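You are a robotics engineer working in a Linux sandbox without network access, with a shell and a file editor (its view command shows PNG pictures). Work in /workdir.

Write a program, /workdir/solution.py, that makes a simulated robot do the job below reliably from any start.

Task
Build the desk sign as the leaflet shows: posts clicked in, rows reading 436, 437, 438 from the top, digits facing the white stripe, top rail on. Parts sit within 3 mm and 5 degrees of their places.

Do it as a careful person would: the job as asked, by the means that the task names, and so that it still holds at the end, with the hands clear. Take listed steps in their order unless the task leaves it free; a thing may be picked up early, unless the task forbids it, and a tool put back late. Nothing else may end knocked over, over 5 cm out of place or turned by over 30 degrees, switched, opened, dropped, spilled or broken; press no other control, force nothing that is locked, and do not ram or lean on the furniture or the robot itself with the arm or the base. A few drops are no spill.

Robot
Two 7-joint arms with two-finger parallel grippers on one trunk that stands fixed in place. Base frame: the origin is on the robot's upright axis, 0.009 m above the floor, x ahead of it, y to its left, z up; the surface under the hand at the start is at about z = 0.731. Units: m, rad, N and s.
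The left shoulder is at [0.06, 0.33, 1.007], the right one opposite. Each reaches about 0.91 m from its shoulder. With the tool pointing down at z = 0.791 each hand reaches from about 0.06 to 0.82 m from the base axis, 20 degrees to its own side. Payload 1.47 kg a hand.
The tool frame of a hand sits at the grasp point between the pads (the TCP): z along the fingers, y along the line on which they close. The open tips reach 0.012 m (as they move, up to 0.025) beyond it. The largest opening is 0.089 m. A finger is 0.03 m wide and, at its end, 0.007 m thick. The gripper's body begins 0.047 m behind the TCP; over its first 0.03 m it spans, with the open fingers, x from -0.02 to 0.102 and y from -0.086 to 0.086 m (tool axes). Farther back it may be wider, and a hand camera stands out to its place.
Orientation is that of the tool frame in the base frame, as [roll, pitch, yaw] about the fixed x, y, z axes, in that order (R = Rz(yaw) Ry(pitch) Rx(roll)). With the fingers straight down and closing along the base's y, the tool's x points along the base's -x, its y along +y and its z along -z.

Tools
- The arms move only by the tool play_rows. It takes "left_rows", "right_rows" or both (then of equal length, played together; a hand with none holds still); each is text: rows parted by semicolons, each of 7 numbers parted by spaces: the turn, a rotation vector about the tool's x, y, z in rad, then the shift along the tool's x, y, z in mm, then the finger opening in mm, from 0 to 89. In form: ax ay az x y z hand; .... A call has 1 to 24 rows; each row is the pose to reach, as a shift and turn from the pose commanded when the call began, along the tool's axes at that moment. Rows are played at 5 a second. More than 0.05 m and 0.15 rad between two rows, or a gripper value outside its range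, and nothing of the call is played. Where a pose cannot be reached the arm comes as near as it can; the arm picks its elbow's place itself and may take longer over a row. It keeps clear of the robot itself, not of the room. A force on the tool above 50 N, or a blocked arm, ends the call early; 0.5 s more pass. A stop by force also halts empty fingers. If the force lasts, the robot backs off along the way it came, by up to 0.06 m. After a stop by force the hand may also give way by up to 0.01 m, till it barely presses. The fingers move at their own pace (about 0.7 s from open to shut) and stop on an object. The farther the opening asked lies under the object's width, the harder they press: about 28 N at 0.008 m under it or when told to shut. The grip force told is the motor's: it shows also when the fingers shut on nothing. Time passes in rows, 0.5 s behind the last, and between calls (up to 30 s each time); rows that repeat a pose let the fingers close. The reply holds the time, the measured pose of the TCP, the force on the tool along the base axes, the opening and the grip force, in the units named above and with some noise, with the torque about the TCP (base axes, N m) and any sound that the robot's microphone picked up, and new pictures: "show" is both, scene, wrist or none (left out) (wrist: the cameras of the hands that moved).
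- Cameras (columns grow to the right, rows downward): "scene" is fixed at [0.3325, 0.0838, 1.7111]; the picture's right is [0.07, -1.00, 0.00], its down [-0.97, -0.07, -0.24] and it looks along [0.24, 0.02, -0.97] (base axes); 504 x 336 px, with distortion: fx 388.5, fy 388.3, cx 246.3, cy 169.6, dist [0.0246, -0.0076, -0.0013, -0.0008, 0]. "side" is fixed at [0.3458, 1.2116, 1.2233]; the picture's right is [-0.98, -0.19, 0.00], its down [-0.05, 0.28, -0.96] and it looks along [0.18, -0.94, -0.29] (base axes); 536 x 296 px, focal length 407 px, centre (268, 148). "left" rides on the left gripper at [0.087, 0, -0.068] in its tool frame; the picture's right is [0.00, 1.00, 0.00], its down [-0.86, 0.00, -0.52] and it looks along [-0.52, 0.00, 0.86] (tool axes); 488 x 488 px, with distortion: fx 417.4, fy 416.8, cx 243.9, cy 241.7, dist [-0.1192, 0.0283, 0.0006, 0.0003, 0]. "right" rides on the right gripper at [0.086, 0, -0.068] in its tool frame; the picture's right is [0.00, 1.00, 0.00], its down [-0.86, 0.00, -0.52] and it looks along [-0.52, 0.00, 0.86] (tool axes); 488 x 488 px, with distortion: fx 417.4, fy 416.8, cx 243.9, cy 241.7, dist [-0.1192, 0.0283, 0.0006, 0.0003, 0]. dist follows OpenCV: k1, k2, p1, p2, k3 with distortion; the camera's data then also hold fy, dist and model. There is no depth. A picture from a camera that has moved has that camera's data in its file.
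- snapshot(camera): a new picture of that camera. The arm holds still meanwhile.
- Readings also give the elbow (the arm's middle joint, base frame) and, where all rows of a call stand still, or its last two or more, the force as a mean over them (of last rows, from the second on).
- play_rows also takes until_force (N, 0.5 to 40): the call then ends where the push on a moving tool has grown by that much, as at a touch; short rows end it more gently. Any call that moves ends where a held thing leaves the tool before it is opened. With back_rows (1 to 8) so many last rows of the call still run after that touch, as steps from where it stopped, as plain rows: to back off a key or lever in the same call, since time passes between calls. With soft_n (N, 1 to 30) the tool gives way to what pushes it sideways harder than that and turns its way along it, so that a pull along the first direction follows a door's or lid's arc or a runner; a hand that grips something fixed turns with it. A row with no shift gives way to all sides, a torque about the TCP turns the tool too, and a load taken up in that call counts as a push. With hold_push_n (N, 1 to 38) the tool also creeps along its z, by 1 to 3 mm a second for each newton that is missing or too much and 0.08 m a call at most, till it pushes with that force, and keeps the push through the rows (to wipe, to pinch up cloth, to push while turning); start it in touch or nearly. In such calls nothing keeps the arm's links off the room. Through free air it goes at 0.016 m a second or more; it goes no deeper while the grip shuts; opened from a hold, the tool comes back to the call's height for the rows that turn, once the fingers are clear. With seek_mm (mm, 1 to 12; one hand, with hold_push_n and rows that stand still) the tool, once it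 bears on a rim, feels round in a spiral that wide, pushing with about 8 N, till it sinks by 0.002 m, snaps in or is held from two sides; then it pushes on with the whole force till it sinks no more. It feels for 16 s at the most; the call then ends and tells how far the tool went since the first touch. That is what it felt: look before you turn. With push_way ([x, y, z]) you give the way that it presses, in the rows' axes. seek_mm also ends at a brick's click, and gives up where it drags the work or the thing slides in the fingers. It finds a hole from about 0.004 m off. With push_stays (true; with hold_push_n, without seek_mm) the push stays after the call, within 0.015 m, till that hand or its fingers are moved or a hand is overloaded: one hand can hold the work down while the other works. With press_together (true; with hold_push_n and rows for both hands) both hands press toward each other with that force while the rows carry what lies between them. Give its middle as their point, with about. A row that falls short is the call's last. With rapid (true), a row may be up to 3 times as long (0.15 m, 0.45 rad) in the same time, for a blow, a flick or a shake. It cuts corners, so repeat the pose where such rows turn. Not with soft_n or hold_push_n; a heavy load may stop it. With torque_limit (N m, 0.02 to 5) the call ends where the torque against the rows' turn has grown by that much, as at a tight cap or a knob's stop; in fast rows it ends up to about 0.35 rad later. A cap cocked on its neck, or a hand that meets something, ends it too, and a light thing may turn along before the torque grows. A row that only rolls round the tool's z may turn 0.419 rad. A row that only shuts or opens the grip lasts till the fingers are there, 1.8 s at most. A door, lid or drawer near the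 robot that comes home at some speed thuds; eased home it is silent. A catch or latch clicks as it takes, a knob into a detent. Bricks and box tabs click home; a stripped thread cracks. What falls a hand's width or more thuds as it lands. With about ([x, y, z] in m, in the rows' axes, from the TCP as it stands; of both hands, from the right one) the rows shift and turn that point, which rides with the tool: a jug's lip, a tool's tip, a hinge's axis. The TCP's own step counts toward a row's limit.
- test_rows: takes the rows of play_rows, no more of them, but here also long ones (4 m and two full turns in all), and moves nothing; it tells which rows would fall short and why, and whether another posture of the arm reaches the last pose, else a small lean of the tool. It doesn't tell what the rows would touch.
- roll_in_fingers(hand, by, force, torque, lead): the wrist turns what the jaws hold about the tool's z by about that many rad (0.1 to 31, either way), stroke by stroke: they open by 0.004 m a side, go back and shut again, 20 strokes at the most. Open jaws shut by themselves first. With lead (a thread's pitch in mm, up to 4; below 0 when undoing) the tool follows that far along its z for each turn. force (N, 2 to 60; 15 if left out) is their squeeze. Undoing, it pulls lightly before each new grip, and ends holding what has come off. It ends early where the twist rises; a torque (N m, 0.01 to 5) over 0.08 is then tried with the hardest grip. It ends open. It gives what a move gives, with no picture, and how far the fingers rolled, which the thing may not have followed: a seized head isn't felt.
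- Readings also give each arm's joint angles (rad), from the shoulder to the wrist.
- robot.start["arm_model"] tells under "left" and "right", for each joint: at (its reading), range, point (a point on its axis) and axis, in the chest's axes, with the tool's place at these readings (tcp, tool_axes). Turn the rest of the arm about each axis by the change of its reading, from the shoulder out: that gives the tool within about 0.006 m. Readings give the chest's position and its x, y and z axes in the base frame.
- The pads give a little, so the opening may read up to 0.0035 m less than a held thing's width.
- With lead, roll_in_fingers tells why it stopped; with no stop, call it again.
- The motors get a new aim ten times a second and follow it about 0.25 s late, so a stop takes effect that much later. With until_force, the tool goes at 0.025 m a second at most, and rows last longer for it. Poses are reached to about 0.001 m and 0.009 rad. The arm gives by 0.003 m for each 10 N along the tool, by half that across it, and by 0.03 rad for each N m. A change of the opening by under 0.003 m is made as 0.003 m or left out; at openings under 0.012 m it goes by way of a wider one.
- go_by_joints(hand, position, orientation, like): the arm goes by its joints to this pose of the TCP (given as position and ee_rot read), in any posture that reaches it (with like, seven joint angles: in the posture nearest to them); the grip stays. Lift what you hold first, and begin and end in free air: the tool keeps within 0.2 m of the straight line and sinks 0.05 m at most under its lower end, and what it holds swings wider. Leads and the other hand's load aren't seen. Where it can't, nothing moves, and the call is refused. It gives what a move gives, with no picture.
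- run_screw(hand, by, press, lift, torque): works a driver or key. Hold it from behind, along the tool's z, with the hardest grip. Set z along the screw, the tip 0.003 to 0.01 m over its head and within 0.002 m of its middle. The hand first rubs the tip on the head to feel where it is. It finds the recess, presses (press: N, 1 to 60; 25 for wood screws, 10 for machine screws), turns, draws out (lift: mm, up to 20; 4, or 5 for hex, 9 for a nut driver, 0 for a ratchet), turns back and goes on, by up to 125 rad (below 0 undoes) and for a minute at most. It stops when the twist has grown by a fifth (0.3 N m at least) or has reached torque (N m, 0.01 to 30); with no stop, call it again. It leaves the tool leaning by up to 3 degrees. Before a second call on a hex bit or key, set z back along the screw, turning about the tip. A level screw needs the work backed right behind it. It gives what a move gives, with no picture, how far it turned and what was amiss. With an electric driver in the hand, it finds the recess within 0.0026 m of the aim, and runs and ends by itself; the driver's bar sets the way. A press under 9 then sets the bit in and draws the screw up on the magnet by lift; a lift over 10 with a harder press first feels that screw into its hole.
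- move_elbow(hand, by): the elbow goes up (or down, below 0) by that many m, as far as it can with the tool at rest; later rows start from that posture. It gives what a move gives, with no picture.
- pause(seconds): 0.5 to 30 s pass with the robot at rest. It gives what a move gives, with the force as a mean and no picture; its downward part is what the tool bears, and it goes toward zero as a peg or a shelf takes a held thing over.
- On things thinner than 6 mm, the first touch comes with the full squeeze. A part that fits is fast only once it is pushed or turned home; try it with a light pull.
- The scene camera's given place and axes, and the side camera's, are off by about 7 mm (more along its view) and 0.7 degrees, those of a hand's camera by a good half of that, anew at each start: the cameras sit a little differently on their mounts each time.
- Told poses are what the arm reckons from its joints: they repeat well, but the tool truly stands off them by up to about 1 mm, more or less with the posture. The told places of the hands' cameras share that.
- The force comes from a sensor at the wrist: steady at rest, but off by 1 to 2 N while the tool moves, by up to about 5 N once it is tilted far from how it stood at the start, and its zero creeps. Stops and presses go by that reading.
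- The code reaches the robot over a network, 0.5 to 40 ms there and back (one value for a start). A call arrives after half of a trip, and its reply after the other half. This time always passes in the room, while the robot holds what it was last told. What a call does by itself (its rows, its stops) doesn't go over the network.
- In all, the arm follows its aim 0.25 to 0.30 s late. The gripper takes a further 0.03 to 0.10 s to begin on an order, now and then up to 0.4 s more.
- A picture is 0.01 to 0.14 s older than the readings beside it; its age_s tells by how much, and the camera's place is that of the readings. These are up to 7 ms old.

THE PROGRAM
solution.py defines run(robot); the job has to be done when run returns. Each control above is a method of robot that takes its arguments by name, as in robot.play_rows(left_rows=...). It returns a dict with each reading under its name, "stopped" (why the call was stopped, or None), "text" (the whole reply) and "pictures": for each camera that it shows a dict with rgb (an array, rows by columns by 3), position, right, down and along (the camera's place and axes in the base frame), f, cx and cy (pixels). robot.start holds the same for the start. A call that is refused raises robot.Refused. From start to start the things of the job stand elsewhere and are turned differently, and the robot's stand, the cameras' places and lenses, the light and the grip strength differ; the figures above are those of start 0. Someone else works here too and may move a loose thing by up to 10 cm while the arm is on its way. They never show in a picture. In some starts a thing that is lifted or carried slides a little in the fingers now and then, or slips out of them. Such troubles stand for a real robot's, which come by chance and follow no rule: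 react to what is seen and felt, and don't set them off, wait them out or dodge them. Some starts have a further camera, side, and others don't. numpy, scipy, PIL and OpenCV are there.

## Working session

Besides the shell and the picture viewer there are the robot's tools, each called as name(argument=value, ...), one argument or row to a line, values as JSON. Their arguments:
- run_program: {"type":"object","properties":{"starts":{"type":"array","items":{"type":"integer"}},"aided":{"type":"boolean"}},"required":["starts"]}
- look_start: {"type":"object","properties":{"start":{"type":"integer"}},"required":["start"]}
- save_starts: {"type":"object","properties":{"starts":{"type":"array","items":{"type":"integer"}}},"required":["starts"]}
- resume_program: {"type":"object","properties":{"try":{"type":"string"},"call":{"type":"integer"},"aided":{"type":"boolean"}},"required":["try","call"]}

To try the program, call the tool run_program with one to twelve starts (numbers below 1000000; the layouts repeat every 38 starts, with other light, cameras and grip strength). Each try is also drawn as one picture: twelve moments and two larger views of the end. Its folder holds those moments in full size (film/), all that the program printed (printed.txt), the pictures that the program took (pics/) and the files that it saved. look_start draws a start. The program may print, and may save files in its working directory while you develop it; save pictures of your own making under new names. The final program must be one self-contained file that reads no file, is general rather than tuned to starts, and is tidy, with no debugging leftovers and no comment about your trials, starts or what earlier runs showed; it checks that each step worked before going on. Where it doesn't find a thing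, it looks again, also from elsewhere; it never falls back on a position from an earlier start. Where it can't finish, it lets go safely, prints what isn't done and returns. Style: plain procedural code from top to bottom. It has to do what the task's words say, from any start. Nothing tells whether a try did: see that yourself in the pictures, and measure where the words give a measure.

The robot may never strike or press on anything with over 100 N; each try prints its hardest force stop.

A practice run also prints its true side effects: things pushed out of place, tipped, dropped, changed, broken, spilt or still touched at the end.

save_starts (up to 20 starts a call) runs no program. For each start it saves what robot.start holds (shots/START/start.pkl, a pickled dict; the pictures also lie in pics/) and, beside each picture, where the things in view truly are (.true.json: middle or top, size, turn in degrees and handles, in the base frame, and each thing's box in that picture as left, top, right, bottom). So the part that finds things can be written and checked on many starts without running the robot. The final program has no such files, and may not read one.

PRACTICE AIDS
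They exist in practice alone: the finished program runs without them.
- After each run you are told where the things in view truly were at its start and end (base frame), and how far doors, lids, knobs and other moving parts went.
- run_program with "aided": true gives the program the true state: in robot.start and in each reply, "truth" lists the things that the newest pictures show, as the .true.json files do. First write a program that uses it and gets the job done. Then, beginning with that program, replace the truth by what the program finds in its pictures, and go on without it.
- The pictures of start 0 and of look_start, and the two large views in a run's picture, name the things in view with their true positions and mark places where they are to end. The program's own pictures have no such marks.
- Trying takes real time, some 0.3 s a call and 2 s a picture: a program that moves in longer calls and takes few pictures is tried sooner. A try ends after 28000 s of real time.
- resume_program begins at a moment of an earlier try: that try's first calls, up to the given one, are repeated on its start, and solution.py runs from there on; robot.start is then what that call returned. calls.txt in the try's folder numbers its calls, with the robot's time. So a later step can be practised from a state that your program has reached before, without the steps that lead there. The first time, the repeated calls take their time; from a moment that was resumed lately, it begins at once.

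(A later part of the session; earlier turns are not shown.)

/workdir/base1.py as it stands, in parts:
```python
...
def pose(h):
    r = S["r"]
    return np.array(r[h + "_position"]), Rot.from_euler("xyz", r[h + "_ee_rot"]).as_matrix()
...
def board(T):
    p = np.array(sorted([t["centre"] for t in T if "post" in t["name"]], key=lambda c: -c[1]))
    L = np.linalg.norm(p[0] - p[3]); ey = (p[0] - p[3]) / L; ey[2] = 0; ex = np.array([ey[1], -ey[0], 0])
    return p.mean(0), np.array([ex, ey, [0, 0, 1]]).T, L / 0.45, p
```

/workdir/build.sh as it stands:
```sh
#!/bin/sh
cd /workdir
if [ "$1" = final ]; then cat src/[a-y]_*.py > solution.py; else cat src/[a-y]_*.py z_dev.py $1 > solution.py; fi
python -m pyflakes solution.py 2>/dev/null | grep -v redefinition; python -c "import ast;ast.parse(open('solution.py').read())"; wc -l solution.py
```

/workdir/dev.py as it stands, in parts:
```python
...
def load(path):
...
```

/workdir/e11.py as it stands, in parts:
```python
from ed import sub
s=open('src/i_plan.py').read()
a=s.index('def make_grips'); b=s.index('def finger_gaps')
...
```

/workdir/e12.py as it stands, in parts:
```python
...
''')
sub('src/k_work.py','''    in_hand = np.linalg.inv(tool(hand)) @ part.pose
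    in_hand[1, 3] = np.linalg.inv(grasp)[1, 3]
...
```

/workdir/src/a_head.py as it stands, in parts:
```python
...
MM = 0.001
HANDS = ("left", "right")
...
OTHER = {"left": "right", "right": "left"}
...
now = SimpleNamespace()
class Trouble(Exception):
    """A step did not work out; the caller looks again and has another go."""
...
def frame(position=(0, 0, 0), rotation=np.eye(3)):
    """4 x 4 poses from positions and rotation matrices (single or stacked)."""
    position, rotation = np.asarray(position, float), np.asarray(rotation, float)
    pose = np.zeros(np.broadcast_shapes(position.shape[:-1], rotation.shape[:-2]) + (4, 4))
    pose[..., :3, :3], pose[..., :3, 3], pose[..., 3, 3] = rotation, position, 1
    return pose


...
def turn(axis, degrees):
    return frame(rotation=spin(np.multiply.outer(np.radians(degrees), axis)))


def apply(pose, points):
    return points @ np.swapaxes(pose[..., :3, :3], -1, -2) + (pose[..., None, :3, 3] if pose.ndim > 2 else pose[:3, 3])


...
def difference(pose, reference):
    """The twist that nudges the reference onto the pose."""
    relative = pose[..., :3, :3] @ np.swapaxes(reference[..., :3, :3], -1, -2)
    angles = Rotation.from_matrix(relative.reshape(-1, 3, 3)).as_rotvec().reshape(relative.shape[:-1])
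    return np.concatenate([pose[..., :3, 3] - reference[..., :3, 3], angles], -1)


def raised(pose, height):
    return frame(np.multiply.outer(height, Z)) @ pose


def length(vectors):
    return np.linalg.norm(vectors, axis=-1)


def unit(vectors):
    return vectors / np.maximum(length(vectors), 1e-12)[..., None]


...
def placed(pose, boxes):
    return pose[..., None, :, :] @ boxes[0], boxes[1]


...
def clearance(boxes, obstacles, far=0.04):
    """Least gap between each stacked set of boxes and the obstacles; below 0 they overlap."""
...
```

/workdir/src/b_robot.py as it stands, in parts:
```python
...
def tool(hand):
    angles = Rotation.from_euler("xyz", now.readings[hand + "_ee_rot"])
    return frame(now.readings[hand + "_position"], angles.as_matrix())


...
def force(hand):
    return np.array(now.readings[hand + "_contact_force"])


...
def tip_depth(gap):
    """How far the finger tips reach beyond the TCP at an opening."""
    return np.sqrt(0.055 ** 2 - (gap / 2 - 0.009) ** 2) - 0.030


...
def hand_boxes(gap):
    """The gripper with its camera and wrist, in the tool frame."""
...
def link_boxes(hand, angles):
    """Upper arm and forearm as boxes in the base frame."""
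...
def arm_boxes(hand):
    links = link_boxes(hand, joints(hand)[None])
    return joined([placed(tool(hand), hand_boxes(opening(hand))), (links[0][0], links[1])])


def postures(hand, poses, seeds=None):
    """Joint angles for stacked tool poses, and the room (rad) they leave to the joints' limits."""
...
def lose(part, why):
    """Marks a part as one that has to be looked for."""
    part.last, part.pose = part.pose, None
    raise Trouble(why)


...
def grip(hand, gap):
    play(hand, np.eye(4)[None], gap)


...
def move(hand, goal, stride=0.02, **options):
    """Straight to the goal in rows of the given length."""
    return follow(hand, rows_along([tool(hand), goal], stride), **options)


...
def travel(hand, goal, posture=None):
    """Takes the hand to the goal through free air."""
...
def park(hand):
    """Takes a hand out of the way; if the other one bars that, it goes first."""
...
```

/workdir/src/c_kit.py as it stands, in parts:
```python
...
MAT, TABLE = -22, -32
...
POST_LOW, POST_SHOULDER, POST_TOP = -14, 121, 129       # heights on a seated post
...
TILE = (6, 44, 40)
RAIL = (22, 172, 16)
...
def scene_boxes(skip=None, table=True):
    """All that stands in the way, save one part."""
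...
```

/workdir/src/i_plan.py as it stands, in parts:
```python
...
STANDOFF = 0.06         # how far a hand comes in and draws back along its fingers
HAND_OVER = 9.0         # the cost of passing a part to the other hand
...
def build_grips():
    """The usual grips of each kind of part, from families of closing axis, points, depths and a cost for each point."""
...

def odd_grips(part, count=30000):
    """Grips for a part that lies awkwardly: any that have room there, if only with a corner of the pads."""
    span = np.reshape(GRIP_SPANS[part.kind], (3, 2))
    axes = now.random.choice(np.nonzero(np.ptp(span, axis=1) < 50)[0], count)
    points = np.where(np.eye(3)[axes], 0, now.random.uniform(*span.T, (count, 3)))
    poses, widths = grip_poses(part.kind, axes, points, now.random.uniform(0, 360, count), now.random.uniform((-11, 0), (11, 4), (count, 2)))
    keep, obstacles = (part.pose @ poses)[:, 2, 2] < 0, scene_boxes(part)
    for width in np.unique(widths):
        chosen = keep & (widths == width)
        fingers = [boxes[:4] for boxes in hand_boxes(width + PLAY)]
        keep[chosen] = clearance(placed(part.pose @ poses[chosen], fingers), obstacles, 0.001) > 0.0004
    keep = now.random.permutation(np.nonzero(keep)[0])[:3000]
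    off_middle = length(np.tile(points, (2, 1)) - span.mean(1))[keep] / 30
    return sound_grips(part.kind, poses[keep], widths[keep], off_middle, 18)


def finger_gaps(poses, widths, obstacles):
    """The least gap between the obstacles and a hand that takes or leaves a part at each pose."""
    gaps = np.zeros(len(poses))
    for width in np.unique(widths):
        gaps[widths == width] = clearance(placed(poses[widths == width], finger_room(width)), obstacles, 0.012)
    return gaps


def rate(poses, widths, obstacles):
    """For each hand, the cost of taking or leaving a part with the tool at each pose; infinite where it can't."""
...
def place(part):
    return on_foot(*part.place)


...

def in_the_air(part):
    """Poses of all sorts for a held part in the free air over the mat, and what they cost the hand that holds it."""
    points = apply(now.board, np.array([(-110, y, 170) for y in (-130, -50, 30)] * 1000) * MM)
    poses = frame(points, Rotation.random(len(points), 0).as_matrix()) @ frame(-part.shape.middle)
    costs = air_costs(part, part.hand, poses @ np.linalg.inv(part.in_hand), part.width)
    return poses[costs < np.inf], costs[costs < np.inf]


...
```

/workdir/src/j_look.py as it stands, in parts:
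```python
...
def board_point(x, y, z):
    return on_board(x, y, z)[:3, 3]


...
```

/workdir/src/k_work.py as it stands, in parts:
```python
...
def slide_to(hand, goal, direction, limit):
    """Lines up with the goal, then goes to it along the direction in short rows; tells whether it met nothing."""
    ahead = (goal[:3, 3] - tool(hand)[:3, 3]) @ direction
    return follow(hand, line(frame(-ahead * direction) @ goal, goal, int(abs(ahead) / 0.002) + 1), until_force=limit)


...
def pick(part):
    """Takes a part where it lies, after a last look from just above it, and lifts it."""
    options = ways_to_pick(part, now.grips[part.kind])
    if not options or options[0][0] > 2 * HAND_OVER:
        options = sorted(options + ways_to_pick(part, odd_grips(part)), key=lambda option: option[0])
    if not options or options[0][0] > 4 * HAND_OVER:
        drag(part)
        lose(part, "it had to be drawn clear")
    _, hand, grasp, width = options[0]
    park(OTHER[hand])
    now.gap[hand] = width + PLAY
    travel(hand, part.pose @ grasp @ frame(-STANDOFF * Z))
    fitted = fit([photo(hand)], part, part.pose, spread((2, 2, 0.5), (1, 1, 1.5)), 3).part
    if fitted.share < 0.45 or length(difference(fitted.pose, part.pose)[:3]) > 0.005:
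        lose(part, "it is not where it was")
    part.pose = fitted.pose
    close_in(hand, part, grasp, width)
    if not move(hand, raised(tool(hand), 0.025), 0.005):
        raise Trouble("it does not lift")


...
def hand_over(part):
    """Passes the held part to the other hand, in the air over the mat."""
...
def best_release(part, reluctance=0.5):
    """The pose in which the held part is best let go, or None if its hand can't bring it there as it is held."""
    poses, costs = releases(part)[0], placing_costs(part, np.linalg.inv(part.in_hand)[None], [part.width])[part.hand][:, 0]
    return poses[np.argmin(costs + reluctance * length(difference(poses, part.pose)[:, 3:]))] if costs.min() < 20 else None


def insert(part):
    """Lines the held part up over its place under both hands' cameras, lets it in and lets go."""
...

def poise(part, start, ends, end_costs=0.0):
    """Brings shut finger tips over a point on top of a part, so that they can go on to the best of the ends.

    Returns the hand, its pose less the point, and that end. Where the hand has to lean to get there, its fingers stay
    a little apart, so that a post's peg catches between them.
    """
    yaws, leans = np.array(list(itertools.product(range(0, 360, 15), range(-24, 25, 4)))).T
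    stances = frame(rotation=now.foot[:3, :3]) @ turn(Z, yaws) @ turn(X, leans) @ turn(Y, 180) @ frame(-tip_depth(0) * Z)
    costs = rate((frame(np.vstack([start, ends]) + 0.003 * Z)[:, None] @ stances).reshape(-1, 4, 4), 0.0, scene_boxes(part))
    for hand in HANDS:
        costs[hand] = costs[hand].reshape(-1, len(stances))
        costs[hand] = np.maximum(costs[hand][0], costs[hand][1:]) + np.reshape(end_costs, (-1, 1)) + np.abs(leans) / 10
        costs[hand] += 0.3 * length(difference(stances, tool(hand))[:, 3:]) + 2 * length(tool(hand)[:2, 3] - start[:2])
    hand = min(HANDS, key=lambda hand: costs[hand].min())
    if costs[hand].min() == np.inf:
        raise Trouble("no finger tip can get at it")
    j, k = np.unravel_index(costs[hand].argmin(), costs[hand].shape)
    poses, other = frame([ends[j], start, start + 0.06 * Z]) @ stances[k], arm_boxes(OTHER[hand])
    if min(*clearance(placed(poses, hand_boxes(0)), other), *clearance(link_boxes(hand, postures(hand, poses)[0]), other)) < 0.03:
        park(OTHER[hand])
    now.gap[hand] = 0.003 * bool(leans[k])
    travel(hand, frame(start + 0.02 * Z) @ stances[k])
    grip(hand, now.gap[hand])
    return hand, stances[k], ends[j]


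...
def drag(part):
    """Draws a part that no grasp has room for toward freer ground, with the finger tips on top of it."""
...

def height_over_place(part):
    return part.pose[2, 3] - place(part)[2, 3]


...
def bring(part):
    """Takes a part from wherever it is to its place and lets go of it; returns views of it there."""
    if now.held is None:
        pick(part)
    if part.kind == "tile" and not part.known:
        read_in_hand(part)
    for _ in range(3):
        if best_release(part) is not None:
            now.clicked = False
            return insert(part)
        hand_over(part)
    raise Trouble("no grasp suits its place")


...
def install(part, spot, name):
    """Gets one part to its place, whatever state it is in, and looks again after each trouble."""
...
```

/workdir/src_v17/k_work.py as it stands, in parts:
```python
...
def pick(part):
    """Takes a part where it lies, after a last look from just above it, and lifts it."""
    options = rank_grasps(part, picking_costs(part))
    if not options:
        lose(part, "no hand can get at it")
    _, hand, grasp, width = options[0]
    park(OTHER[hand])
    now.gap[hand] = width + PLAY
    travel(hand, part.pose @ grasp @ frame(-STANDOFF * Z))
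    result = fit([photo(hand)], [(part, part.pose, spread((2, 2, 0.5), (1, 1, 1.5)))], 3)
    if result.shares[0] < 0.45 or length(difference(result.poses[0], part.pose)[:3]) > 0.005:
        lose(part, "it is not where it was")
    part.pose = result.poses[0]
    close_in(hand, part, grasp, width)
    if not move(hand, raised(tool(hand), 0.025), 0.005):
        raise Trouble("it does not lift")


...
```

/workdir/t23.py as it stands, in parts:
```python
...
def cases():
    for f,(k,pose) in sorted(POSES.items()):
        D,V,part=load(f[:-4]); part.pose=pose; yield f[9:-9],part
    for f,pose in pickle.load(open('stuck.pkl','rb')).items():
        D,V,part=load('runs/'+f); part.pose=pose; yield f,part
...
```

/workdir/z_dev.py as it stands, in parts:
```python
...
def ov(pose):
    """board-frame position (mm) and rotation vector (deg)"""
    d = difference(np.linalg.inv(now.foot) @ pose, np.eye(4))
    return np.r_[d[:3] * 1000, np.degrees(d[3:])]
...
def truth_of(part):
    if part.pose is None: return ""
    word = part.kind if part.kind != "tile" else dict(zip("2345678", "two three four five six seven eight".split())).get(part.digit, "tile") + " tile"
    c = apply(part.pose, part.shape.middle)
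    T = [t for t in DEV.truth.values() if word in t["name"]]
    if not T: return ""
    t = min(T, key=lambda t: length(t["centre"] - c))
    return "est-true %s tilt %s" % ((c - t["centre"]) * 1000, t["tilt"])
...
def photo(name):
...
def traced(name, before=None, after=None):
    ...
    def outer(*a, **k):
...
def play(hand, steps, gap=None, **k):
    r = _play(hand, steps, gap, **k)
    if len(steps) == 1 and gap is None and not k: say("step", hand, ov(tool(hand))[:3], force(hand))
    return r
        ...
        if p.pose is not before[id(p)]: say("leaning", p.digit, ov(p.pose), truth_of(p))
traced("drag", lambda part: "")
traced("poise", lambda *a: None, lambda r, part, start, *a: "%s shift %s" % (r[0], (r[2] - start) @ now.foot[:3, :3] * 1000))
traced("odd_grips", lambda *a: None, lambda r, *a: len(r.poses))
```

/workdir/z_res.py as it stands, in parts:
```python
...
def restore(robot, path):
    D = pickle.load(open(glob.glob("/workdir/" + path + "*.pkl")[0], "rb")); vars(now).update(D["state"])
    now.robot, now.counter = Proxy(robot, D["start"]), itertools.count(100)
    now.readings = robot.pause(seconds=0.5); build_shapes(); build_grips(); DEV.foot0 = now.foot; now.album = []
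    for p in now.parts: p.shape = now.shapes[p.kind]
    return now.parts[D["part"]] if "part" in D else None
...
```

```bash
cd /workdir && ls runs | tail -20 && grep -n -A25 ">drag" runs/024_start30/log.txt | cut -c1-230 | head -70; cat z_res.py z_res0.py z_drop.py
```

```text
020_start18
020_start19
020_start20
020_start25
020_start33
021_start0
021_start2
021_start21
021_start23
021_start24
021_start26
021_start27
021_start28
021_start29
021_start3
021_start30
021_start5
022_start0
023_start0
024_start30
5: 939.0 c0    >drag 
6- 945.4 c3     <poise left shift [-5.2 19.3  0. ] cpu 1.2
7- 948.3 c4      reply ['stopped in row 12 (left hand): the force on the tool changed by as much as was asked; the commanded pose now l'] [0.2 0.1 0.8] [ 0.  -0.6  0.2]
8- 948.3 c4     <slide_to False left [-0.7 -0.4 -7.3 -0.5 -2.5  7.2] F [0.2 0.1 0.8] cpu 0.0
9- 949.0 c5     step left [-17.5 131.4  10.6] [-3.9  0.5  8.8]
10- 952.3 c7    !bring it had to be drawn clear
11- 963.2 c10   >find tile
12- 981.3 c17    >search d001 far
13- 981.3 c17    <search [(44, 0.88, array([-17., 131., -18.,   1., -89.,   1.])), (43, 0.87, array([-17., 131., -18.,   1., -89.,   1.])), (43, 0.87, array([-17., 131., -18.,   1., -89.,   1.]))] cpu 12.2
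14-1006.6 c20    step left [-68.2 144.4  72.3] [ 0.6 -1.2 -0.3]
15-1025.9 c27    step left [-14.4 156.   83.9] [ 0.6  0.9 -0.3]
16-1025.9 c28    >search d002 near
17-1025.9 c28    <search [(39, 0.89, array([-17., 131., -18.,   1., -89.,   1.])), (35, 0.82, array([-17., 131., -18.,   1., -89.,   1.])), (35, 0.8, array([-17., 131., -18.,   1., -89.,   1.]))] cpu 11.0
18-1025.9 c28   <find [-17.3 131.2 -18.3  -1.3  90.7   1.1] known True est-true [ 0.   0.7 -1.3] tilt 90 cpu 32.5
19-1025.9 c28    <rank_grasps [] cpu 0.8
20-1025.9 c28    <odd_grips 218 cpu 0.7
21-1025.9 c28    <rank_grasps [(24.3, 'left', array([-25.,   0., -13.]), [0.96, 0.0, 0.28], [-0.28, 0.0, 0.96])] cpu 0.6
22-1047.8 c30    step left [-45.7 130.6  64.5] [0.1 0.2 0.7]
23-1047.8 c31    >close_in left look 88 [-17.2 131.5 -18.4  -1.5  89.9   1.2] est-true [ 0.1  1.  -1.4] tilt 90
24-1052.7 c33     <slide_to True left [ 0.4 -0.1 -0.1  1.   0.2  1.2] F [ 0.2 -0.1  0.6] cpu 0.0
25-1054.2 c34    <close_in width 42.0 of 42.1 cpu 0.0
26-1056.7 c35    >hand_over 
27-1056.7 c35     <rank_grasps [(7.7, 'right', array([ 0., -9., 25.]), [0.0, 0.5, -0.87], [0.0, 0.87, 0.5])] cpu 0.3
28-1075.2 c42     <measure d003 foot [-0.4 -0.6  0.2] moved [-0.2  0.4 -0.2 -0.2  2.3  0.7] at [-110.    30.6  169.8   23.8   65.3  -86.4] fits [(25, 0.91), (25, 0.91)] est-true [-0.1  0.2 -1.2] tilt 64 cpu 1.9
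29-1075.2 c42     >close_in right look 53 [-110.    30.6  169.8   23.8   65.3  -86.4] est-true [-0.1  0.2 -1.2] tilt 64
30-1081.8 c44      <slide_to True left [0.8 0.  0.3 1.2 3.2 1.6] F [0.7 0.1 0.6] cpu 0.0

import glob
class Proxy:
    def __init__(self, robot, start): self.r, self.start = robot, start
    def __getattr__(self, k): return getattr(self.r, k)
def restore(robot, path):
    D = pickle.load(open(glob.glob("/workdir/" + path + "*.pkl")[0], "rb")); vars(now).update(D["state"])
    now.robot, now.counter = Proxy(robot, D["start"]), itertools.count(100)
    now.readings = robot.pause(seconds=0.5); build_shapes(); build_grips(); DEV.foot0 = now.foot; now.album = []
    for p in now.parts: p.shape = now.shapes[p.kind]
    return now.parts[D["part"]] if "part" in D else None
def run(robot):
    f = "021_start30/d047" if robot.start["t"] > 900 else "021_start27/d037"
    part = restore(robot, "runs/" + f); part.pose = pickle.load(open("/workdir/stuck.pkl", "rb"))[f]
    install(part, part.place, "tile")

import glob
class Proxy:
    def __init__(self, robot, start): self.r, self.start = robot, start
    def __getattr__(self, k): return getattr(self.r, k)
def restore(robot, path):
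    D = pickle.load(open(glob.glob("/workdir/" + path + "*.pkl")[0], "rb")); vars(now).update(D["state"])
    now.robot, now.counter = Proxy(robot, D["start"]), itertools.count(100)
    now.readings = robot.pause(seconds=0.5); build_shapes(); build_grips(); DEV.foot0 = now.foot; now.album = []
    for p in now.parts: p.shape = now.shapes[p.kind]
    return now.parts[D["part"]] if "part" in D else None

def word(part): return part.kind if part.kind != 'tile' else dict(zip("2345678", "two three four five six seven eight".split()))[part.digit] + ' tile'
def drop(part, spot, rnd, gone):
    part.place = spot
    pick(part)
    hand = part.hand; park(OTHER[hand])
    release = best_release(part)
    goal = raised(release, place(part)[2, 3] + entry(part) + 0.028 - release[2, 3]) @ np.linalg.inv(part.in_hand)
    rows = np.concatenate(route(hand, goal, postures(hand, goal[None])[0][0]))
    follow(hand, rows[:max(1, int(len(rows) * rnd.uniform(0.15, 1)))])
    now.held = None; part.last, part.pose, part.strayed = apply(part.pose, part.shape.middle), None, True
    grip(hand, part.width + 0.004); now.robot.pause(seconds=1.5); park(hand)
    below = np.append(part.last[:2], board_point(0, 0, MAT)[2])
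    views, truth = [], {}
    for sight in [(below, 0, 25, 0.36), (below, 85, 20, 0.36)]:
        views.append(look(*sight)); truth.update(DEV.truth)
    known = np.array([apply(p.pose, p.shape.middle) for p in now.parts if p.pose is not None] + gone)
    T = [t for t in truth.values() if word(part) in t['name'] and min(length(known - t['centre'])) > 0.008]
    if T:
        c = np.array(T[0]['centre']); gone.append(c)
        for b in (-10, 75): views.append(look(c, b, 35, 0.2 if part.kind == "tile" else 0.24, c + rnd.normal(size=(30, 3)) * [0.01, 0.01, 0.001]))
    say("DROP", part.kind, dump("drop", views=views, part=now.parts.index(part), T=T), T)
def run(robot):
    begin(robot)
    rnd = np.random.default_rng(int(robot.start["left_position"][0] * 1e5))
    views = survey(); rail = add_part("rail"); plan = make_plan(rail); find(rail, views)
    gone, count = [], dict(post=0, tile=0, rail=0)
    lost = rnd.choice(4, rnd.integers(1, 3), replace=False)
    for k, (part, spot, name) in enumerate(plan):
        try:
            if part.kind == "post": want = k not in lost
            elif part.kind == "tile":
                want = sum(p.seated and abs(p.place[1] - spot[1]) < 30 for p in parts_of("post")) == 2 and (k < 7 or plan[k - 3][0].seated) and k < 10 and rnd.random() < 0.7
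            else: want = False
            if want: install(part, spot, name)
            elif count[part.kind] < 3 and (part.kind != "tile" or k > 6):
                count[part.kind] += 1; drop(part, spot, rnd, gone)
        except Exception as e:
            say("EXC", name, repr(e)); now.held = None; stand_back()
```

```bash
cd /workdir && cat z_res0.py > z_res.py && cat >> z_res.py <<'EOF'
def run(robot):
    f = "021_start30/d047"
    part = restore(robot, "runs/" + f); part.pose = pickle.load(open("/workdir/stuck.pkl", "rb"))[f]
    top = part.pose[:3, 3] + 0.003 * Z
    way = now.foot[:3, :3] @ np.array([-5.2, 19.3, 0]) * MM
    hand, stance, end = poise(part, top, [top + way])
    for depth in (0.003, 0.010):
        f0 = force(hand)
        slide_to(hand, frame(top - 0.005 * Z) @ stance, -Z, 3)
        move(hand, raised(tool(hand), -depth))
        for k in range(6):
            play(hand, frame(way / 5 @ tool(hand)[:3, :3])[None])
            print(depth, k, ov(tool(hand))[:3], force(hand) - f0)
        move(hand, raised(tool(hand), 0.04), 0.01)
        photo(hand); print(truth_of(part))
        move(hand, frame(top + 0.02 * Z) @ stance)
EOF
./build.sh z_res.py
```

```text
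1965 solution.py
```

resume_program(
  try="021_start30",
  call=418,
  aided=true,
)

```text
start 30: the program ran to its end; ended at 966 s after 26 calls; force stops 0; side effects: none; picture: runs/025_start30/film.png
truly, at the start (base frame, m): number four tile middle [0.562, 0.289, 0.762], turned -86.0 degrees; number three tile middle [0.628, 0.35, 0.762], turned -86.0 degrees; number eight tile middle [0.588, -0.092, 0.762], turned -86.0 degrees; number four tile middle [0.635, 0.239, 0.762], turned -86.0 degrees; number three tile middle [0.584, -0.037, 0.762], turned -86.0 degrees; number seven tile middle [0.657, -0.087, 0.762], turned -86.0 degrees; number four tile middle [0.661, -0.143, 0.762], turned -86.0 degrees; number three tile middle [0.565, 0.234, 0.762], turned -86.0 degrees; number six tile middle [0.631, 0.294, 0.762], turned -86.0 degrees; sign top rail middle [0.619, -0.073, 0.751], turned -87.0 degrees; grooved post middle [0.699, 0.323, 0.813], turned -86.0 degrees; grooved post middle [0.703, 0.266, 0.813], turned -86.0 degrees; grooved post middle [0.724, -0.049, 0.813], turned -86.0 degrees; grooved post middle [0.728, -0.106, 0.813], turned -86.0 degrees; number two tile middle [0.558, 0.345, 0.762], turned -86.0 degrees; sign parts board middle [0.639, 0.103, 0.746], turned -86.0 degrees
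truly, at the end (base frame, m): number four tile middle [0.694, 0.154, 0.822], turned -86.0 degrees; number three tile middle [0.696, 0.107, 0.86], turned -86.0 degrees; number eight tile middle [0.7, 0.06, 0.784], turned -86.0 degrees; number four tile middle [0.694, 0.154, 0.784], turned -86.0 degrees; number three tile middle [0.697, 0.107, 0.822], turned -86.0 degrees; number seven tile middle [0.7, 0.06, 0.822], turned -86.0 degrees; number four tile middle [0.693, 0.155, 0.86], turned -86.0 degrees; number three tile middle [0.697, 0.107, 0.784], turned -86.0 degrees; number six tile middle [0.67, 0.238, 0.746], turned -85.0 degrees; sign top rail middle [0.619, -0.072, 0.751], turned -87.0 degrees; grooved post middle [0.692, 0.179, 0.819], turned -86.0 degrees; grooved post middle [0.695, 0.131, 0.819], turned -86.0 degrees; grooved post middle [0.699, 0.083, 0.819], turned -85.0 degrees; grooved post middle [0.702, 0.036, 0.819], turned -86.0 degrees; sign foot middle [0.697, 0.107, 0.754], turned -86.0 degrees; sign parts board middle [0.64, 0.103, 0.746], turned -86.0 degrees
0.003 0 [-18.3 131.7  10.7] [ 0.  -2.1  4. ]
0.003 1 [-19.5 136.6  10.5] [-0.5 -2.3  4.4]
0.003 2 [-20.7 141.2  11. ] [-0.3 -2.4  4.2]
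0.003 3 [-21.8 144.4  10.6] [ 0.  -2.9  4.8]
0.003 4 [-22.5 149.   10.9] [-0.8 -2.6  4.8]
0.003 5 [-23.3 152.3  10.6] [ 0.2 -2.7  4.8]
est-true [ 0.4  0.3 -1.3] tilt 90
0.01 0 [-18.  131.3  10.8] [-5.5 -2.6 15.1]
0.01 1 [-18.4 131.5  10.7] [-3.  -5.9 13.7]
0.01 2 [-20.2 134.8  10.2] [-3.2 -7.2 13.1]
0.01 3 [-21.4 140.6  10. ] [-3.4 -5.9 12.7]
0.01 4 [-21.8 144.    9.9] [-2.3 -6.  11.7]
0.01 5 [-21.9 148.4  10. ] [-1.6 -5.1 12.9]
est-true [ 1.4 -0.7 -1.3] tilt 90
```

```bash
cd /workdir && cat t23.py dev.py && cat t24.py | head -30
```

```text
import sys; A=sys.argv; 
src=open('bench_search.py').read().split("if __name__")[0]; exec(src)
def cases():
    for f,(k,pose) in sorted(POSES.items()):
        D,V,part=load(f[:-4]); part.pose=pose; yield f[9:-9],part
    for f,pose in pickle.load(open('stuck.pkl','rb')).items():
        D,V,part=load('runs/'+f); part.pose=pose; yield f,part
if len(A)<2:
  for f,part in cases():
    build_grips(); part.troubles=0; t=time.time(); o=ways_to_pick(part,now.grips[part.kind]); n0=len(o); c0=o and round(o[0][0],1)
    if o and o[0][0]<15: continue
    g=odd_grips(part); o=ways_to_pick(part,g); print(n0,c0,len(g.poses),end=' ')
    if o:
        k=[np.allclose(p,o[0][2]) for p in g.poses].index(True); P=part.pose@o[0][2]; print('gripcost %.1f tooltilt %.0f gap %.1f'%(g.costs[k],np.degrees(np.arccos(-P[2,2])),1000*finger_gaps(P[None],np.array([o[0][3]]),scene_boxes(part))[0]),end=' ')
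    up=np.abs(part.pose[2,:3]).argmax()
    print(f,part.kind,ov(frame(apply(part.pose,part.shape.middle)))[:3].round(),'xyz'[up],'tilt %.0f'%np.degrees(np.arccos(abs(part.pose[2,up]))),len(o),o and '%.1f w%.0f'%(o[0][0],o[0][3]*1000),'%.1fs'%(time.time()-t))
import glob,pickle,time,sys
for f in sorted(glob.glob('/workdir/src/[a-y]_*.py')): exec(compile(open(f).read(),f,'exec'))
np.set_printoptions(precision=2,suppress=True,linewidth=200)
def load_survey(d):
    D=pickle.load(open(d+'/shots.pkl','rb'))
    now.robot=SimpleNamespace(start=D['start']); now.readings=D['start']; now.held=None; now.parts=[]; now.white={}; now.mat_light={}
    now.random, now.counter = np.random.default_rng(0), itertools.count(); now.gap={h:OPEN for h in HANDS}
    now.mount={h:np.eye(4) for h in HANDS}; now.camera=D['camera']; now.table=0.731
    V=[]
    for s in D['shots']:
        v=SimpleNamespace(**s); v.image=cv2.GaussianBlur(v.rgb.astype(np.float32),(0,0),0.6); V.append(v)
    return D,V
def load(path):
    D=pickle.load(open(glob.glob(path+'*.pkl')[0],'rb')); vars(now).update(D['state']); now.robot=SimpleNamespace(start=D['start']); now.counter=itertools.count(100)
    if 'foot' not in D['state']: now.foot=now.board
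    build_shapes()
    for p in now.parts: p.shape=now.shapes[p.kind]
    V=[]
    for s in D.get('views',[]):
        v=SimpleNamespace(**s); v.rgb=cv2.imdecode(np.frombuffer(v.image,np.uint8),1); v.image=cv2.GaussianBlur(v.rgb.astype(np.float32),(0,0),0.6); V.append(v)
    return D,V,(now.parts[D['part']] if 'part' in D else None)
def ov(pose):
    d = difference(np.linalg.inv(now.board) @ pose, np.eye(4))
    return np.r_[d[:3] * 1000, np.degrees(d[3:])]
def overlay(view,bodies,zoom=2,crop=None,occl=True):
    im=cv2.resize((255*(view.image.clip(0,255)/255.)**0.7).astype(np.uint8)[...,::-1],None,fx=zoom,fy=zoom,interpolation=cv2.INTER_CUBIC)
    if bodies: solids=joined([placed(p,s.boxes) for s,p in bodies])
    for shape,pose in bodies:
        pts,px,n,t,u=outline(view,shape.edges,pose)
        if occl: u&=~(hidden(view.pose[:3,3],pts,solids,-0.0003)|hidden(view.pose[:3,3],pts,view.arms,0.001))
        if not u.any(): continue
        off,st=find_edges(view,px[u],n[u],t[u],0.8)
        for p,o,s_ in zip(px[u],off,st):
            cv2.circle(im,tuple(np.round(((p+0.5)*zoom-0.5)*16).astype(int)),int(16*max(0.8,zoom/3)),(0,255,0) if abs(o)<1.3 and s_>0.4 else (0,0,255),-1,cv2.LINE_AA,4)
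    if crop is not None: im=im[crop[1]*zoom:crop[3]*zoom,crop[0]*zoom:crop[2]*zoom]
    return im[::-1,::-1].copy() if view.name in HANDS else im
def sheet(ims,n,name='v/a.png'):
    h=max(i.shape[0] for i in ims); w=max(i.shape[1] for i in ims)
    ims=[cv2.copyMakeBorder(i,0,h-i.shape[0],0,w-i.shape[1],0) for i in ims]
    while len(ims)%n: ims.append(ims[0]*0)
    cv2.imwrite('/workdir/'+name,np.vstack([np.hstack(ims[i:i+n]) for i in range(0,len(ims),n)]))
def all_bodies(): return [(now.shapes['board'],now.board),(now.shapes['foot'],now.foot)]+[(p.shape,p.pose) for p in now.parts if p.pose is not None]
def prep(d):
    D,V=load_survey(d)
    tag=lambda *t:[v for v in V if v.tag in t]
    far,near,racks=tag('first'),tag('cal1','cal2','cal3'),[V[3],V[2],V[9],V[8]]
    for v in far+near: v.spot=spot_foot(v)
    stock_board(*guess_board(far)); calibrate(far,4); print('far',difference(now.board,D['board'])*1000,now.scale/D['scale'])
    find_leaflet(add_part("leaflet"), far); print(ov(now.parts[-1].pose))
    spotted=far+near
    for v in spotted: v.pose=v.told@now.mount[v.name]
    stock_board(*guess_board(spotted)); calibrate(spotted,4)
    for v in racks: v.pose=v.told@now.mount[v.name]
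    calibrate(spotted+racks,3); print('all',difference(now.board,D['board'])*1000,now.scale/D['scale'])
    print([[(a,round(float(b),2)) for a,b,c in [max((read_face(t,t.pose,v) for v in racks),key=lambda r:r[1])]][0] for t in parts_of('tile')])
    read_racks(racks); find_leaflet(add_part("leaflet"), far+racks[1::2]); print(ov(now.parts[-1].pose)); build_grips()
    return D,far+racks[1::2]
exec(open('t23.py').read())
ims=[]
for f,(k,pose) in sorted(POSES.items()):
    if not any(x in f for x in A[1].split(',')): continue
    D,V,part=load(f[:-4]); part.pose=pose
    for v in V[2:]:
        c=project(v,apply(part.pose,part.shape.middle)).clip(140,348).astype(int)
        ims+=[cv2.resize(overlay(v,[(part.shape,pose)],2,(c[0]-140,c[1]-140,c[0]+140,c[1]+140)),(330,330),interpolation=cv2.INTER_AREA)]
sheet(ims,4)
```

```bash
cd /workdir && sed 's/g=odd_grips(part)/g=odd_grips(part,120000)/' t23.py > t23b.py && time python t23b.py
```

```text
0 [] 762 gripcost 4.6 tooltilt 75 gap 0.9 start14/d019 tile [-15.  44.  21.] z tilt 14 7 19.0 w47 5.3s
0 [] 2285 gripcost 6.2 tooltilt 13 gap 0.5 start15/d100 tile [ 174. -312.  -26.] x tilt 1 26 19.1 w41 8.6s
6 17.0 2087 gripcost 2.8 tooltilt 1 gap 1.6 start15/d101 tile [ -16. -314.  -27.] x tilt 1 40 15.6 w41 7.7s
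0 [] 2502 gripcost 3.5 tooltilt 3 gap 1.2 start16/d014 tile [ -40. -150.   -4.] y tilt 42 80 25.0 w38 10.3s
0 [] 2288 gripcost 1.4 tooltilt 26 gap 2.7 start18/d004 post [-69.  98. -13.] x tilt 0 797 4.8 w13 7.2s
0 [] 2732 gripcost 1.6 tooltilt 30 gap 2.9 start18/d014 tile [-60. 264.  -4.] z tilt 30 40 12.8 w6 6.2s
0 [] 2762 gripcost 1.4 tooltilt 33 gap 6.0 start19/d038 tile [-117.  168.   -4.] z tilt 33 80 12.1 w6 6.6s
0 [] 2726 gripcost 3.5 tooltilt 15 gap 2.9 start19/d040 tile [ -39. -133.   -2.] z tilt 1 194 7.3 w43 7.4s
2 16.9 2748 gripcost 1.8 tooltilt 6 gap 2.2 start20/d099 tile [-32. 166. -15.] x tilt 12 80 14.4 w42 11.7s
0 [] 2372 gripcost 6.1 tooltilt 5 gap 0.8 start20/d101 tile [  0. -64.   3.] x tilt 1 15 18.9 w46 6.8s
4 21.6 2722 gripcost 3.3 tooltilt 41 gap 0.6 start25/d022 tile [-79. 180. -14.] x tilt 13 80 18.4 w43 10.5s
11 15.0 2760 gripcost 1.6 tooltilt 18 gap 1.5 start33/d019 tile [-82. 180. -15.] x tilt 13 80 13.2 w44 11.3s
0 [] 1000 021_start27/d037 tile [ -32. -220.  -13.] x tilt 14 0 [] 6.2s
0 [] 1068 gripcost 6.8 tooltilt 16 gap 0.7 021_start30/d047 tile [-17. 130. -18.] x tilt 1 11 37.7 w42 5.8s
real	2m32.091s
user	2m24.018s
sys	0m6.306s
```

```bash
cd /workdir && cp -r src src_v25 && python - <<'EOF'
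s=open('src/k_work.py').read()
a=s.index("def poise("); b=s.index("def height_over_place")
new='''def poise(part, start, end):
    """Brings shut finger tips over a point on top of a part, so that they can go on down to the end.

    Returns the hand and its pose less the point. Where the hand has to lean to get there, its fingers stay
    a little apart, so that a post's peg catches between them.
    """
    yaws, leans = np.array(list(itertools.product(range(0, 360, 15), range(-24, 25, 4)))).T
    stances = frame(rotation=now.foot[:3, :3]) @ turn(Z, yaws) @ turn(X, leans) @ turn(Y, 180) @ frame(-tip_depth(0) * Z)
    costs = rate((frame(np.array([start, end]) + 0.003 * Z)[:, None] @ stances).reshape(-1, 4, 4), 0.0, scene_boxes(part))
    for hand in HANDS:
        costs[hand] = costs[hand].reshape(2, -1).max(0) + np.abs(leans) / 10
        costs[hand] += 0.3 * length(difference(stances, tool(hand))[:, 3:]) + 2 * length(tool(hand)[:2, 3] - start[:2])
    hand = min(HANDS, key=lambda hand: costs[hand].min())
    if costs[hand].min() == np.inf:
        raise Trouble("no finger tip can get at it")
    k = costs[hand].argmin()
    poses, other = frame([end, start, start + 0.06 * Z]) @ stances[k], arm_boxes(OTHER[hand])
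    if min(*clearance(placed(poses, hand_boxes(0)), other), *clearance(link_boxes(hand, postures(hand, poses)[0]), other)) < 0.03:
        park(OTHER[hand])
    now.gap[hand] = 0.003 * bool(leans[k])
    travel(hand, frame(start + 0.02 * Z) @ stances[k])
    grip(hand, now.gap[hand])
    return hand, stances[k]


def press(part, limit, stride):
    """Pushes a part from above with the finger tips, stride by stride, till it clicks or takes the limit's force."""
    top = {"post": POST_TOP, "tile": TILE[2] / 2, "rail": RAIL[2] / 2}[part.kind] * MM * now.scale * Z
    start, end = apply(part.pose, top), apply(place(part), top)
    hand, stance = poise(part, start, end)
    unloaded, pushed = force(hand), np.zeros(3)
    slide_to(hand, frame(np.append(start[:2], end[2] - 0.003)) @ stance, -Z, 3)
    for _ in range(18):
        load = force(hand) - unloaded
        if now.clicked or load[2] > limit:
            break
        sideways = (((frame(end) @ stance)[:3, 3] - tool(hand)[:3, 3]) * 0.7 + load * 0.25 * MM).clip(-0.0015, 0.0015)
        step = np.append(sideways[:2], -stride)
        pushed += step
        if not play(hand, frame(step @ tool(hand)[:3, :3])[None]):
            pushed[:] = 0
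            break
    play(hand, frame(np.outer((0.25, 0.5, 0.75, 1), -pushed) @ tool(hand)[:3, :3]))
    for height in (0.005, 0.055):
        move(hand, raised(tool(hand), height))


def shove(part):
    """Pushes a part that no grasp has room for toward freer ground, with shut finger tips from the side."""
    hand, pose, shift = way_to_shove(part)
    park(OTHER[hand])
    now.gap[hand] = 0
    travel(hand, pose @ frame(-STANDOFF * Z))
    move(hand, pose @ frame(-0.015 * Z), 0.005, until_force=6)
    if not slide_to(hand, pose, pose[:3, 2], 3):
        move(hand, raised(tool(hand), 0.001))
    move(hand, frame(shift) @ tool(hand), 0.003, until_force=5)
    move(hand, frame(-0.003 * unit(shift)) @ tool(hand))
    move(hand, tool(hand) @ frame(-STANDOFF * Z), 0.005, until_force=10)


'''
s=s[:a]+new+s[b:]
s=s.replace('''        drag(part)
        lose(part, "it had to be drawn clear")''','''        shove(part)
        lose(part, "it had to be pushed clear")''')
s=s.replace('''    if not options or options[0][0] > 4 * HAND_OVER:
        shove''','''    if not options:
        shove''')
s=s.replace('''    for _ in range(3):
        if best_release(part) is not None:
            now.clicked = False
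            return insert(part)
        hand_over(part)
    raise Trouble("no grasp suits its place")
''','''    for _ in range(4):
        if best_release(part) is not None:
            now.clicked = False
            return insert(part)
        hand_over(part)
    raise Trouble("no grasp suits its place")
''')
open('src/k_work.py','w').write(s)
s=open('src/i_plan.py').read()
s=s.replace("def odd_grips(part, count=30000):","def odd_grips(part, count=100000):")
s=s.replace('''def in_the_air(part):''','''def freeing_shifts(part):
    """Level shifts of a part that lies awkwardly, first those that it is free to make and that leave room for the fingers."""
    obstacles, grips, middle = scene_boxes(part), now.grips[part.kind], apply(part.pose, part.shape.middle)
    shifts = turn(Z, np.arange(0, 360, 15))[:, None, :3, 0] @ now.board[:3, :3].T * np.arange(0, 0.065, 0.01)[:, None]
    gaps = clearance(placed(frame(shifts) @ part.pose, part.shape.boxes), obstacles).reshape(shifts.shape[:2])
    blocked = np.logical_or.accumulate(gaps < min(0, gaps[0, 0]) - 0.001, 1)[:, 2::2].ravel()
    shifts, steep = shifts[:, 2::2].reshape(-1, 3), np.argsort((part.pose @ grips.poses)[:, 2, 2])[:30]
    room = [finger_gaps(frame(shift) @ part.pose @ grips.poses[steep], grips.widths[steep], obstacles) > 0 for shift in shifts]
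    costs = 20 * blocked + 10 / (1 + np.sum(room, 1)) + 10 * length(middle + shifts - board_point(-90, 0, MAT))
    return shifts[np.argsort(costs + part.troubles * now.random.random(len(costs)) / 2)]


def way_to_shove(part, count=1000):
    """A hand, its pose with the finger tips beside a part, and the shift by which they can push the part along."""
    hull, middle = apply(part.pose, part.shape.hull[:, 0]), apply(part.pose, part.shape.middle)
    for shift in freeing_shifts(part):
        rear = hull[np.argsort(unit(hull - middle) @ shift)[:len(hull) // 4]]
        points = now.random.choice(rear, count) - 0.002 * Z - np.outer(now.random.uniform(0.011, 0.02, count), unit(shift))
        yaw, lean, roll = now.random.uniform(0, (360, 40, 360), (count, 3)).T
        poses = frame(points) @ turn(Z, yaw) @ turn(X, lean) @ turn(Z, roll) @ turn(Y, 180) @ frame(-tip_depth(0) * Z)
        sweep = placed(frame(np.outer(np.linspace(0, 1.15, 6), shift))[:, None] @ poses, hand_boxes(0))
        free = clearance(sweep, scene_boxes(part), 0.002).reshape(6, -1).min(0) > 0.001
        poses = poses[free & (clearance(sweep, placed(part.pose, part.shape.boxes), 0).reshape(6, -1)[3] < -0.002)]
        costs = rate(poses, 0.0, scene_boxes())
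        hand = min(HANDS, key=lambda hand: costs[hand].min(initial=np.inf))
        if costs[hand].min(initial=np.inf) < np.inf:
            return hand, poses[costs[hand].argmin()], 1.15 * shift
    raise Trouble("it is wedged in")


def in_the_air(part):''')
open('src/i_plan.py','w').write(s)
EOF
cat > t27.py <<'EOF'
import sys; sys.argv=['x','y']
exec(open('t23.py').read())
for f,part in cases():
    if not any(x in f for x in ('021','start14/d019','start20/d101','start16/d014','start25/d022')): continue
    build_grips(); part.troubles=0; t=time.time()
    try:
        h,p,s=way_to_shove(part); print(f,h,ov(p)[:3],np.degrees(np.arccos(-p[2,2])).round(),s@now.board[:3,:3]*1000,'%.1fs'%(time.time()-t))
    except Trouble as e: print(f,e,'%.1fs'%(time.time()-t))
EOF
python t27.py
```

```text
start14/d019 it is wedged in 32.6s
start16/d014 it is wedged in 16.3s
start20/d101 it is wedged in 22.2s
start25/d022 it is wedged in 22.5s
start33/d021 it is wedged in 24.2s
021_start27/d037 it is wedged in 22.9s
021_start30/d047 it is wedged in 31.0s
```

```bash
cd /workdir && sed -i 's/part.shape.boxes), 0).reshape(6, -1)\[3\]/part.shape.boxes), 0.001).reshape(6, -1)[3]/' src/i_plan.py && python t27.py
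```

```text
start14/d019 left [-37.86  86.88  29.35] 40.0 [  5.95 -22.22  -0.  ] 20.6s
start16/d014 right [ -27.03 -186.8     8.94] 0.0 [ 0. 69. -0.] 4.2s
start20/d101 right [ 36.14 -88.37  27.3 ] 9.0 [-22.22   5.95  -0.  ] 10.9s
start25/d022 left [-76.94 221.02   9.68] 6.0 [-11.91 -44.43   0.  ] 0.7s
start33/d021 right [ -15.75 -195.57    6.11] 2.0 [ 0. 23. -0.] 1.5s
021_start27/d037 right [ -22.04 -270.46    8.36] 8.0 [ 0. 46.  0.] 0.8s
021_start30/d047 left [-20.25 170.71   6.7 ] 0.0 [ -0. -23.  -0.] 2.6s
```

```bash
cd /workdir && python - <<'EOF'
s=open('z_dev.py').read()
s=s.replace('''traced("drag", lambda part: "")
traced("poise", lambda *a: None, lambda r, part, start, *a: "%s shift %s" % (r[0], (r[2] - start) @ now.foot[:3, :3] * 1000))
''','''traced("shove", lambda part: "")
traced("way_to_shove", lambda *a: None, lambda r, part: "%s %s shift %s" % (r[0], ov(r[1]), r[2] @ now.foot[:3, :3] * 1000))
''')
open('z_dev.py','w').write(s)
EOF
cat z_res0.py > z_res.py && cat >> z_res.py <<'EOF'
def run(robot):
    f = "021_start30/d047" if robot.start["t"] > 900 else "021_start27/d037"
    part = restore(robot, "runs/" + f); part.pose = pickle.load(open("/workdir/stuck.pkl", "rb"))[f]
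    install(part, part.place, "tile")
EOF
./build.sh z_res.py
```

```text
1975 solution.py
```

resume_program(
  try="021_start27",
  call=347,
  aided=true,
)

```text
start 27: the program ran to its end; ended at 1081 s after 88 calls; force stops 0; side effects: none; picture: runs/026_start27/film.png
truly, at the start (base frame, m): number four tile middle [0.569, 0.222, 0.774], turned -95.0 degrees; number three tile middle [0.645, 0.273, 0.774], turned -95.0 degrees; number eight tile middle [0.535, -0.173, 0.774], turned -95.0 degrees; number four tile middle [0.636, 0.158, 0.774], turned -95.0 degrees; number three tile middle [0.54, -0.116, 0.774], turned -95.0 degrees; number seven tile middle [0.607, -0.18, 0.774], turned -95.0 degrees; number four tile middle [0.603, -0.237, 0.774], turned -95.0 degrees; number three tile middle [0.564, 0.164, 0.774], turned -95.0 degrees; number six tile middle [0.641, 0.215, 0.774], turned -95.0 degrees; sign top rail middle [0.542, -0.002, 0.762], turned -176.0 degrees; grooved post middle [0.715, 0.234, 0.826], turned -95.0 degrees; grooved post middle [0.71, 0.175, 0.826], turned -95.0 degrees; grooved post middle [0.682, -0.151, 0.826], turned -95.0 degrees; grooved post middle [0.677, -0.21, 0.826], turned -95.0 degrees; number five tile middle [0.612, -0.122, 0.774], turned -95.0 degrees; number two tile middle [0.573, 0.279, 0.774], turned -95.0 degrees
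truly, at the end (base frame, m): number four tile middle [0.683, 0.062, 0.836], turned -95.0 degrees; number three tile middle [0.645, 0.273, 0.774], turned -95.0 degrees; number eight tile middle [0.674, -0.036, 0.796], turned -96.0 degrees; number four tile middle [0.682, 0.063, 0.796], turned -94.0 degrees; number three tile middle [0.678, 0.013, 0.836], turned -95.0 degrees; number seven tile middle [0.674, -0.036, 0.836], turned -94.0 degrees; number four tile middle [0.602, -0.238, 0.774], turned -94.0 degrees; number three tile middle [0.678, 0.013, 0.796], turned -95.0 degrees; number six tile middle [0.641, 0.216, 0.774], turned -95.0 degrees; sign top rail middle [0.542, -0.002, 0.762], turned -176.0 degrees; grooved post middle [0.685, 0.087, 0.833], turned -95.0 degrees; grooved post middle [0.68, 0.038, 0.833], turned -95.0 degrees; grooved post middle [0.676, -0.011, 0.833], turned -95.0 degrees; grooved post middle [0.672, -0.061, 0.833], turned 86.0 degrees; sign foot middle [0.678, 0.013, 0.765], turned -95.0 degrees; number five tile middle [0.612, -0.122, 0.774], turned -95.0 degrees
tile: it had to be pushed clear
tile: it had to be pushed clear
```

```bash
cd /workdir && cut -c1-230 runs/026_start27/log.txt | grep -v " step " | head -70
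```

```text
 774.7 c0  >install ==== tile
 774.7 c0    <rank_grasps [] cpu 0.8
 774.7 c0    <odd_grips 898 cpu 2.5
 774.7 c0    <rank_grasps [] cpu 1.5
 774.7 c0    >shove 
 774.7 c0     <way_to_shove right [ -26.  -267.3   10.4 -139.1  113.     0.7] shift [ 0.1 46.   0. ] cpu 0.9
 787.3 c3     <slide_to True left [ 0.5 -0.4 -0.  -0.4 -1.4 -6.4] F [0.3 0.  0.1] cpu 0.0
 795.1 c6    !bring it had to be pushed clear
 807.0 c10   >find tile
 827.3 c17    >search d001 far
 827.3 c17    <search [(43, 0.87, array([ -28., -181.,  -14.,   96.,  -47.,   81.])), (43, 0.86, array([ -28., -181.,  -14.,   96.,  -47.,   81.])), (43, 0.86, array([ -28., -181.,  -14.,   96.,  -47.,   81.]))] cpu 10.1
 874.5 c28    >search d002 near
 874.5 c28    <search [(42, 0.87, array([ -28., -180.,  -14.,  -50.,  -72.,  -42.])), (41, 0.86, array([ -28., -180.,  -14.,  -51.,  -72.,  -42.])), (41, 0.86, array([ -28., -180.,  -14.,  -51.,  -72.,  -42.]))] cpu 9.1
 874.5 c28   <find [ -28.3 -180.4  -14.2   43.9   89.5  -52.7] known True est-true [-0.4  0.5 -1.7] tilt 95 cpu 30.6
 874.5 c28    <rank_grasps [] cpu 0.8
 874.5 c28    <odd_grips 180 cpu 2.4
 874.5 c28    <rank_grasps [] cpu 0.5
 874.5 c28    >shove 
 874.5 c28     <way_to_shove right [ -16.7 -136.     9.6 -170.9  -48.1   -5.9] shift [ -6.  -22.2  -0. ] cpu 0.9
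 903.2 c32     <slide_to True left [-0.1 -0.7  0.6  6.6  0.  -4.8] F [0.5 0.5 0.1] cpu 0.0
 909.4 c35    !bring it had to be pushed clear
 915.8 c37   >find tile
 934.4 c44    >search d003 far
 934.4 c44    <search [(43, 0.86, array([ -27., -190.,  -14.,   95.,  -47.,   82.])), (43, 0.86, array([ -27., -190.,  -14.,   95.,  -47.,   82.])), (43, 0.86, array([ -27., -190.,  -14.,   95.,  -47.,   82.]))] cpu 10.1
 981.8 c55    >search d004 near
 981.8 c55    <search [(42, 0.85, array([ -27., -190.,  -14.,  -51.,  -73.,  -42.])), (42, 0.85, array([ -27., -190.,  -14.,   95.,  -47.,   82.])), (41, 0.84, array([ -27., -191.,  -14.,  -50.,  -72.,  -42.]))] cpu 9.6
 981.8 c55   <find [ -26.9 -190.5  -14.4   43.6   88.4  -52.7] known True est-true [-0.9  0.6 -0.9] tilt 95 cpu 31.3
 981.8 c55    <rank_grasps [] cpu 0.8
 981.8 c55    <odd_grips 356 cpu 2.4
 981.8 c55    <rank_grasps [(19.0, 'right', array([-20.,   0., -26.]), [1.0, 0.0, 0.08], [-0.08, 0.0, 1.0])] cpu 1.7
1002.9 c57    >close_in right look 88 [ -27.1 -190.9  -14.4   43.    87.9  -52.5] est-true [-1.2  0.2 -1. ] tilt 95
1007.9 c59     <slide_to True left [-1.   0.3 -0.5  3.6  3.4 -4.4] F [0.6 0.4 0.1] cpu 0.0
1009.4 c60    <close_in width 43.7 of 43.6 cpu 0.0
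1011.2 c61    >hand_over 
1011.2 c61     <rank_grasps [(3.2, 'left', array([ 0.,  9., 25.]), [0.0, -0.5, -0.87], [0.0, -0.87, 0.5])] cpu 0.4
1037.4 c69     <measure d005 foot [ 0.2  0.5 -0.2] moved [-0.4  0.4  0.1 -0.3  0.9  0.6] at [-110.6   28.9  169.1  -38.2   58.8   98.4] fits [(30, 0.95), (30, 0.95)] est-true [-0.9  1.2 -1.2] tilt 63 cpu 2.1
1037.4 c69     >close_in left look 64 [-110.6   28.9  169.1  -38.2   58.8   98.4] est-true [-0.9  1.2 -1.2] tilt 63
1044.3 c71      <slide_to True left [-0.   0.   0.5  4.3 -4.5 -6.8] F [-0.6  0.4  0. ] cpu 0.0
1045.3 c72     <close_in width 5.9 of 5.9 cpu 0.0
1065.4 c79    <measure d006 foot [ 0.6  0.3 -0.1] moved [ 0.4 -0.1 -0.5 -0.  -0.8  0. ] at [ -0.8 -49.5 176.    0.9  -0.3  -0.1] fits [(14, 0.74), (14, 0.74)] est-true [ 0.4  0.8 -0.6] tilt 0 cpu 2.5
1070.0 c82    <measure d007 foot [ 0.5  0.2 -0.1] moved [ 0.3  0.  -0.   0.   0.4 -0. ] at [  0.1 -50.1 152.8  -0.1   0.2  -0.1] fits [(13, 0.71), (13, 0.71)] est-true [ 0.2 -0.1  0.2] tilt 0 cpu 2.4
1076.7 c83    <slide_to True left [ 0.3 -0.4  1.1  0.   0.   0. ] F [-0.2  0.2  0.3] cpu 0.0
1080.7 c87   <seen_in_place d008 True [  0.  -49.5  59.4   0.    0.   -0. ] False est-true [ 0.1  0.6 -1.2] tilt 0 cpu 0.9
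1080.7 c87  <install est-true [ 0.1  0.6 -1.2] tilt 0 cpu 92.7
```

```bash
cd /workdir && ./build.sh
```

```text
1960 solution.py
```

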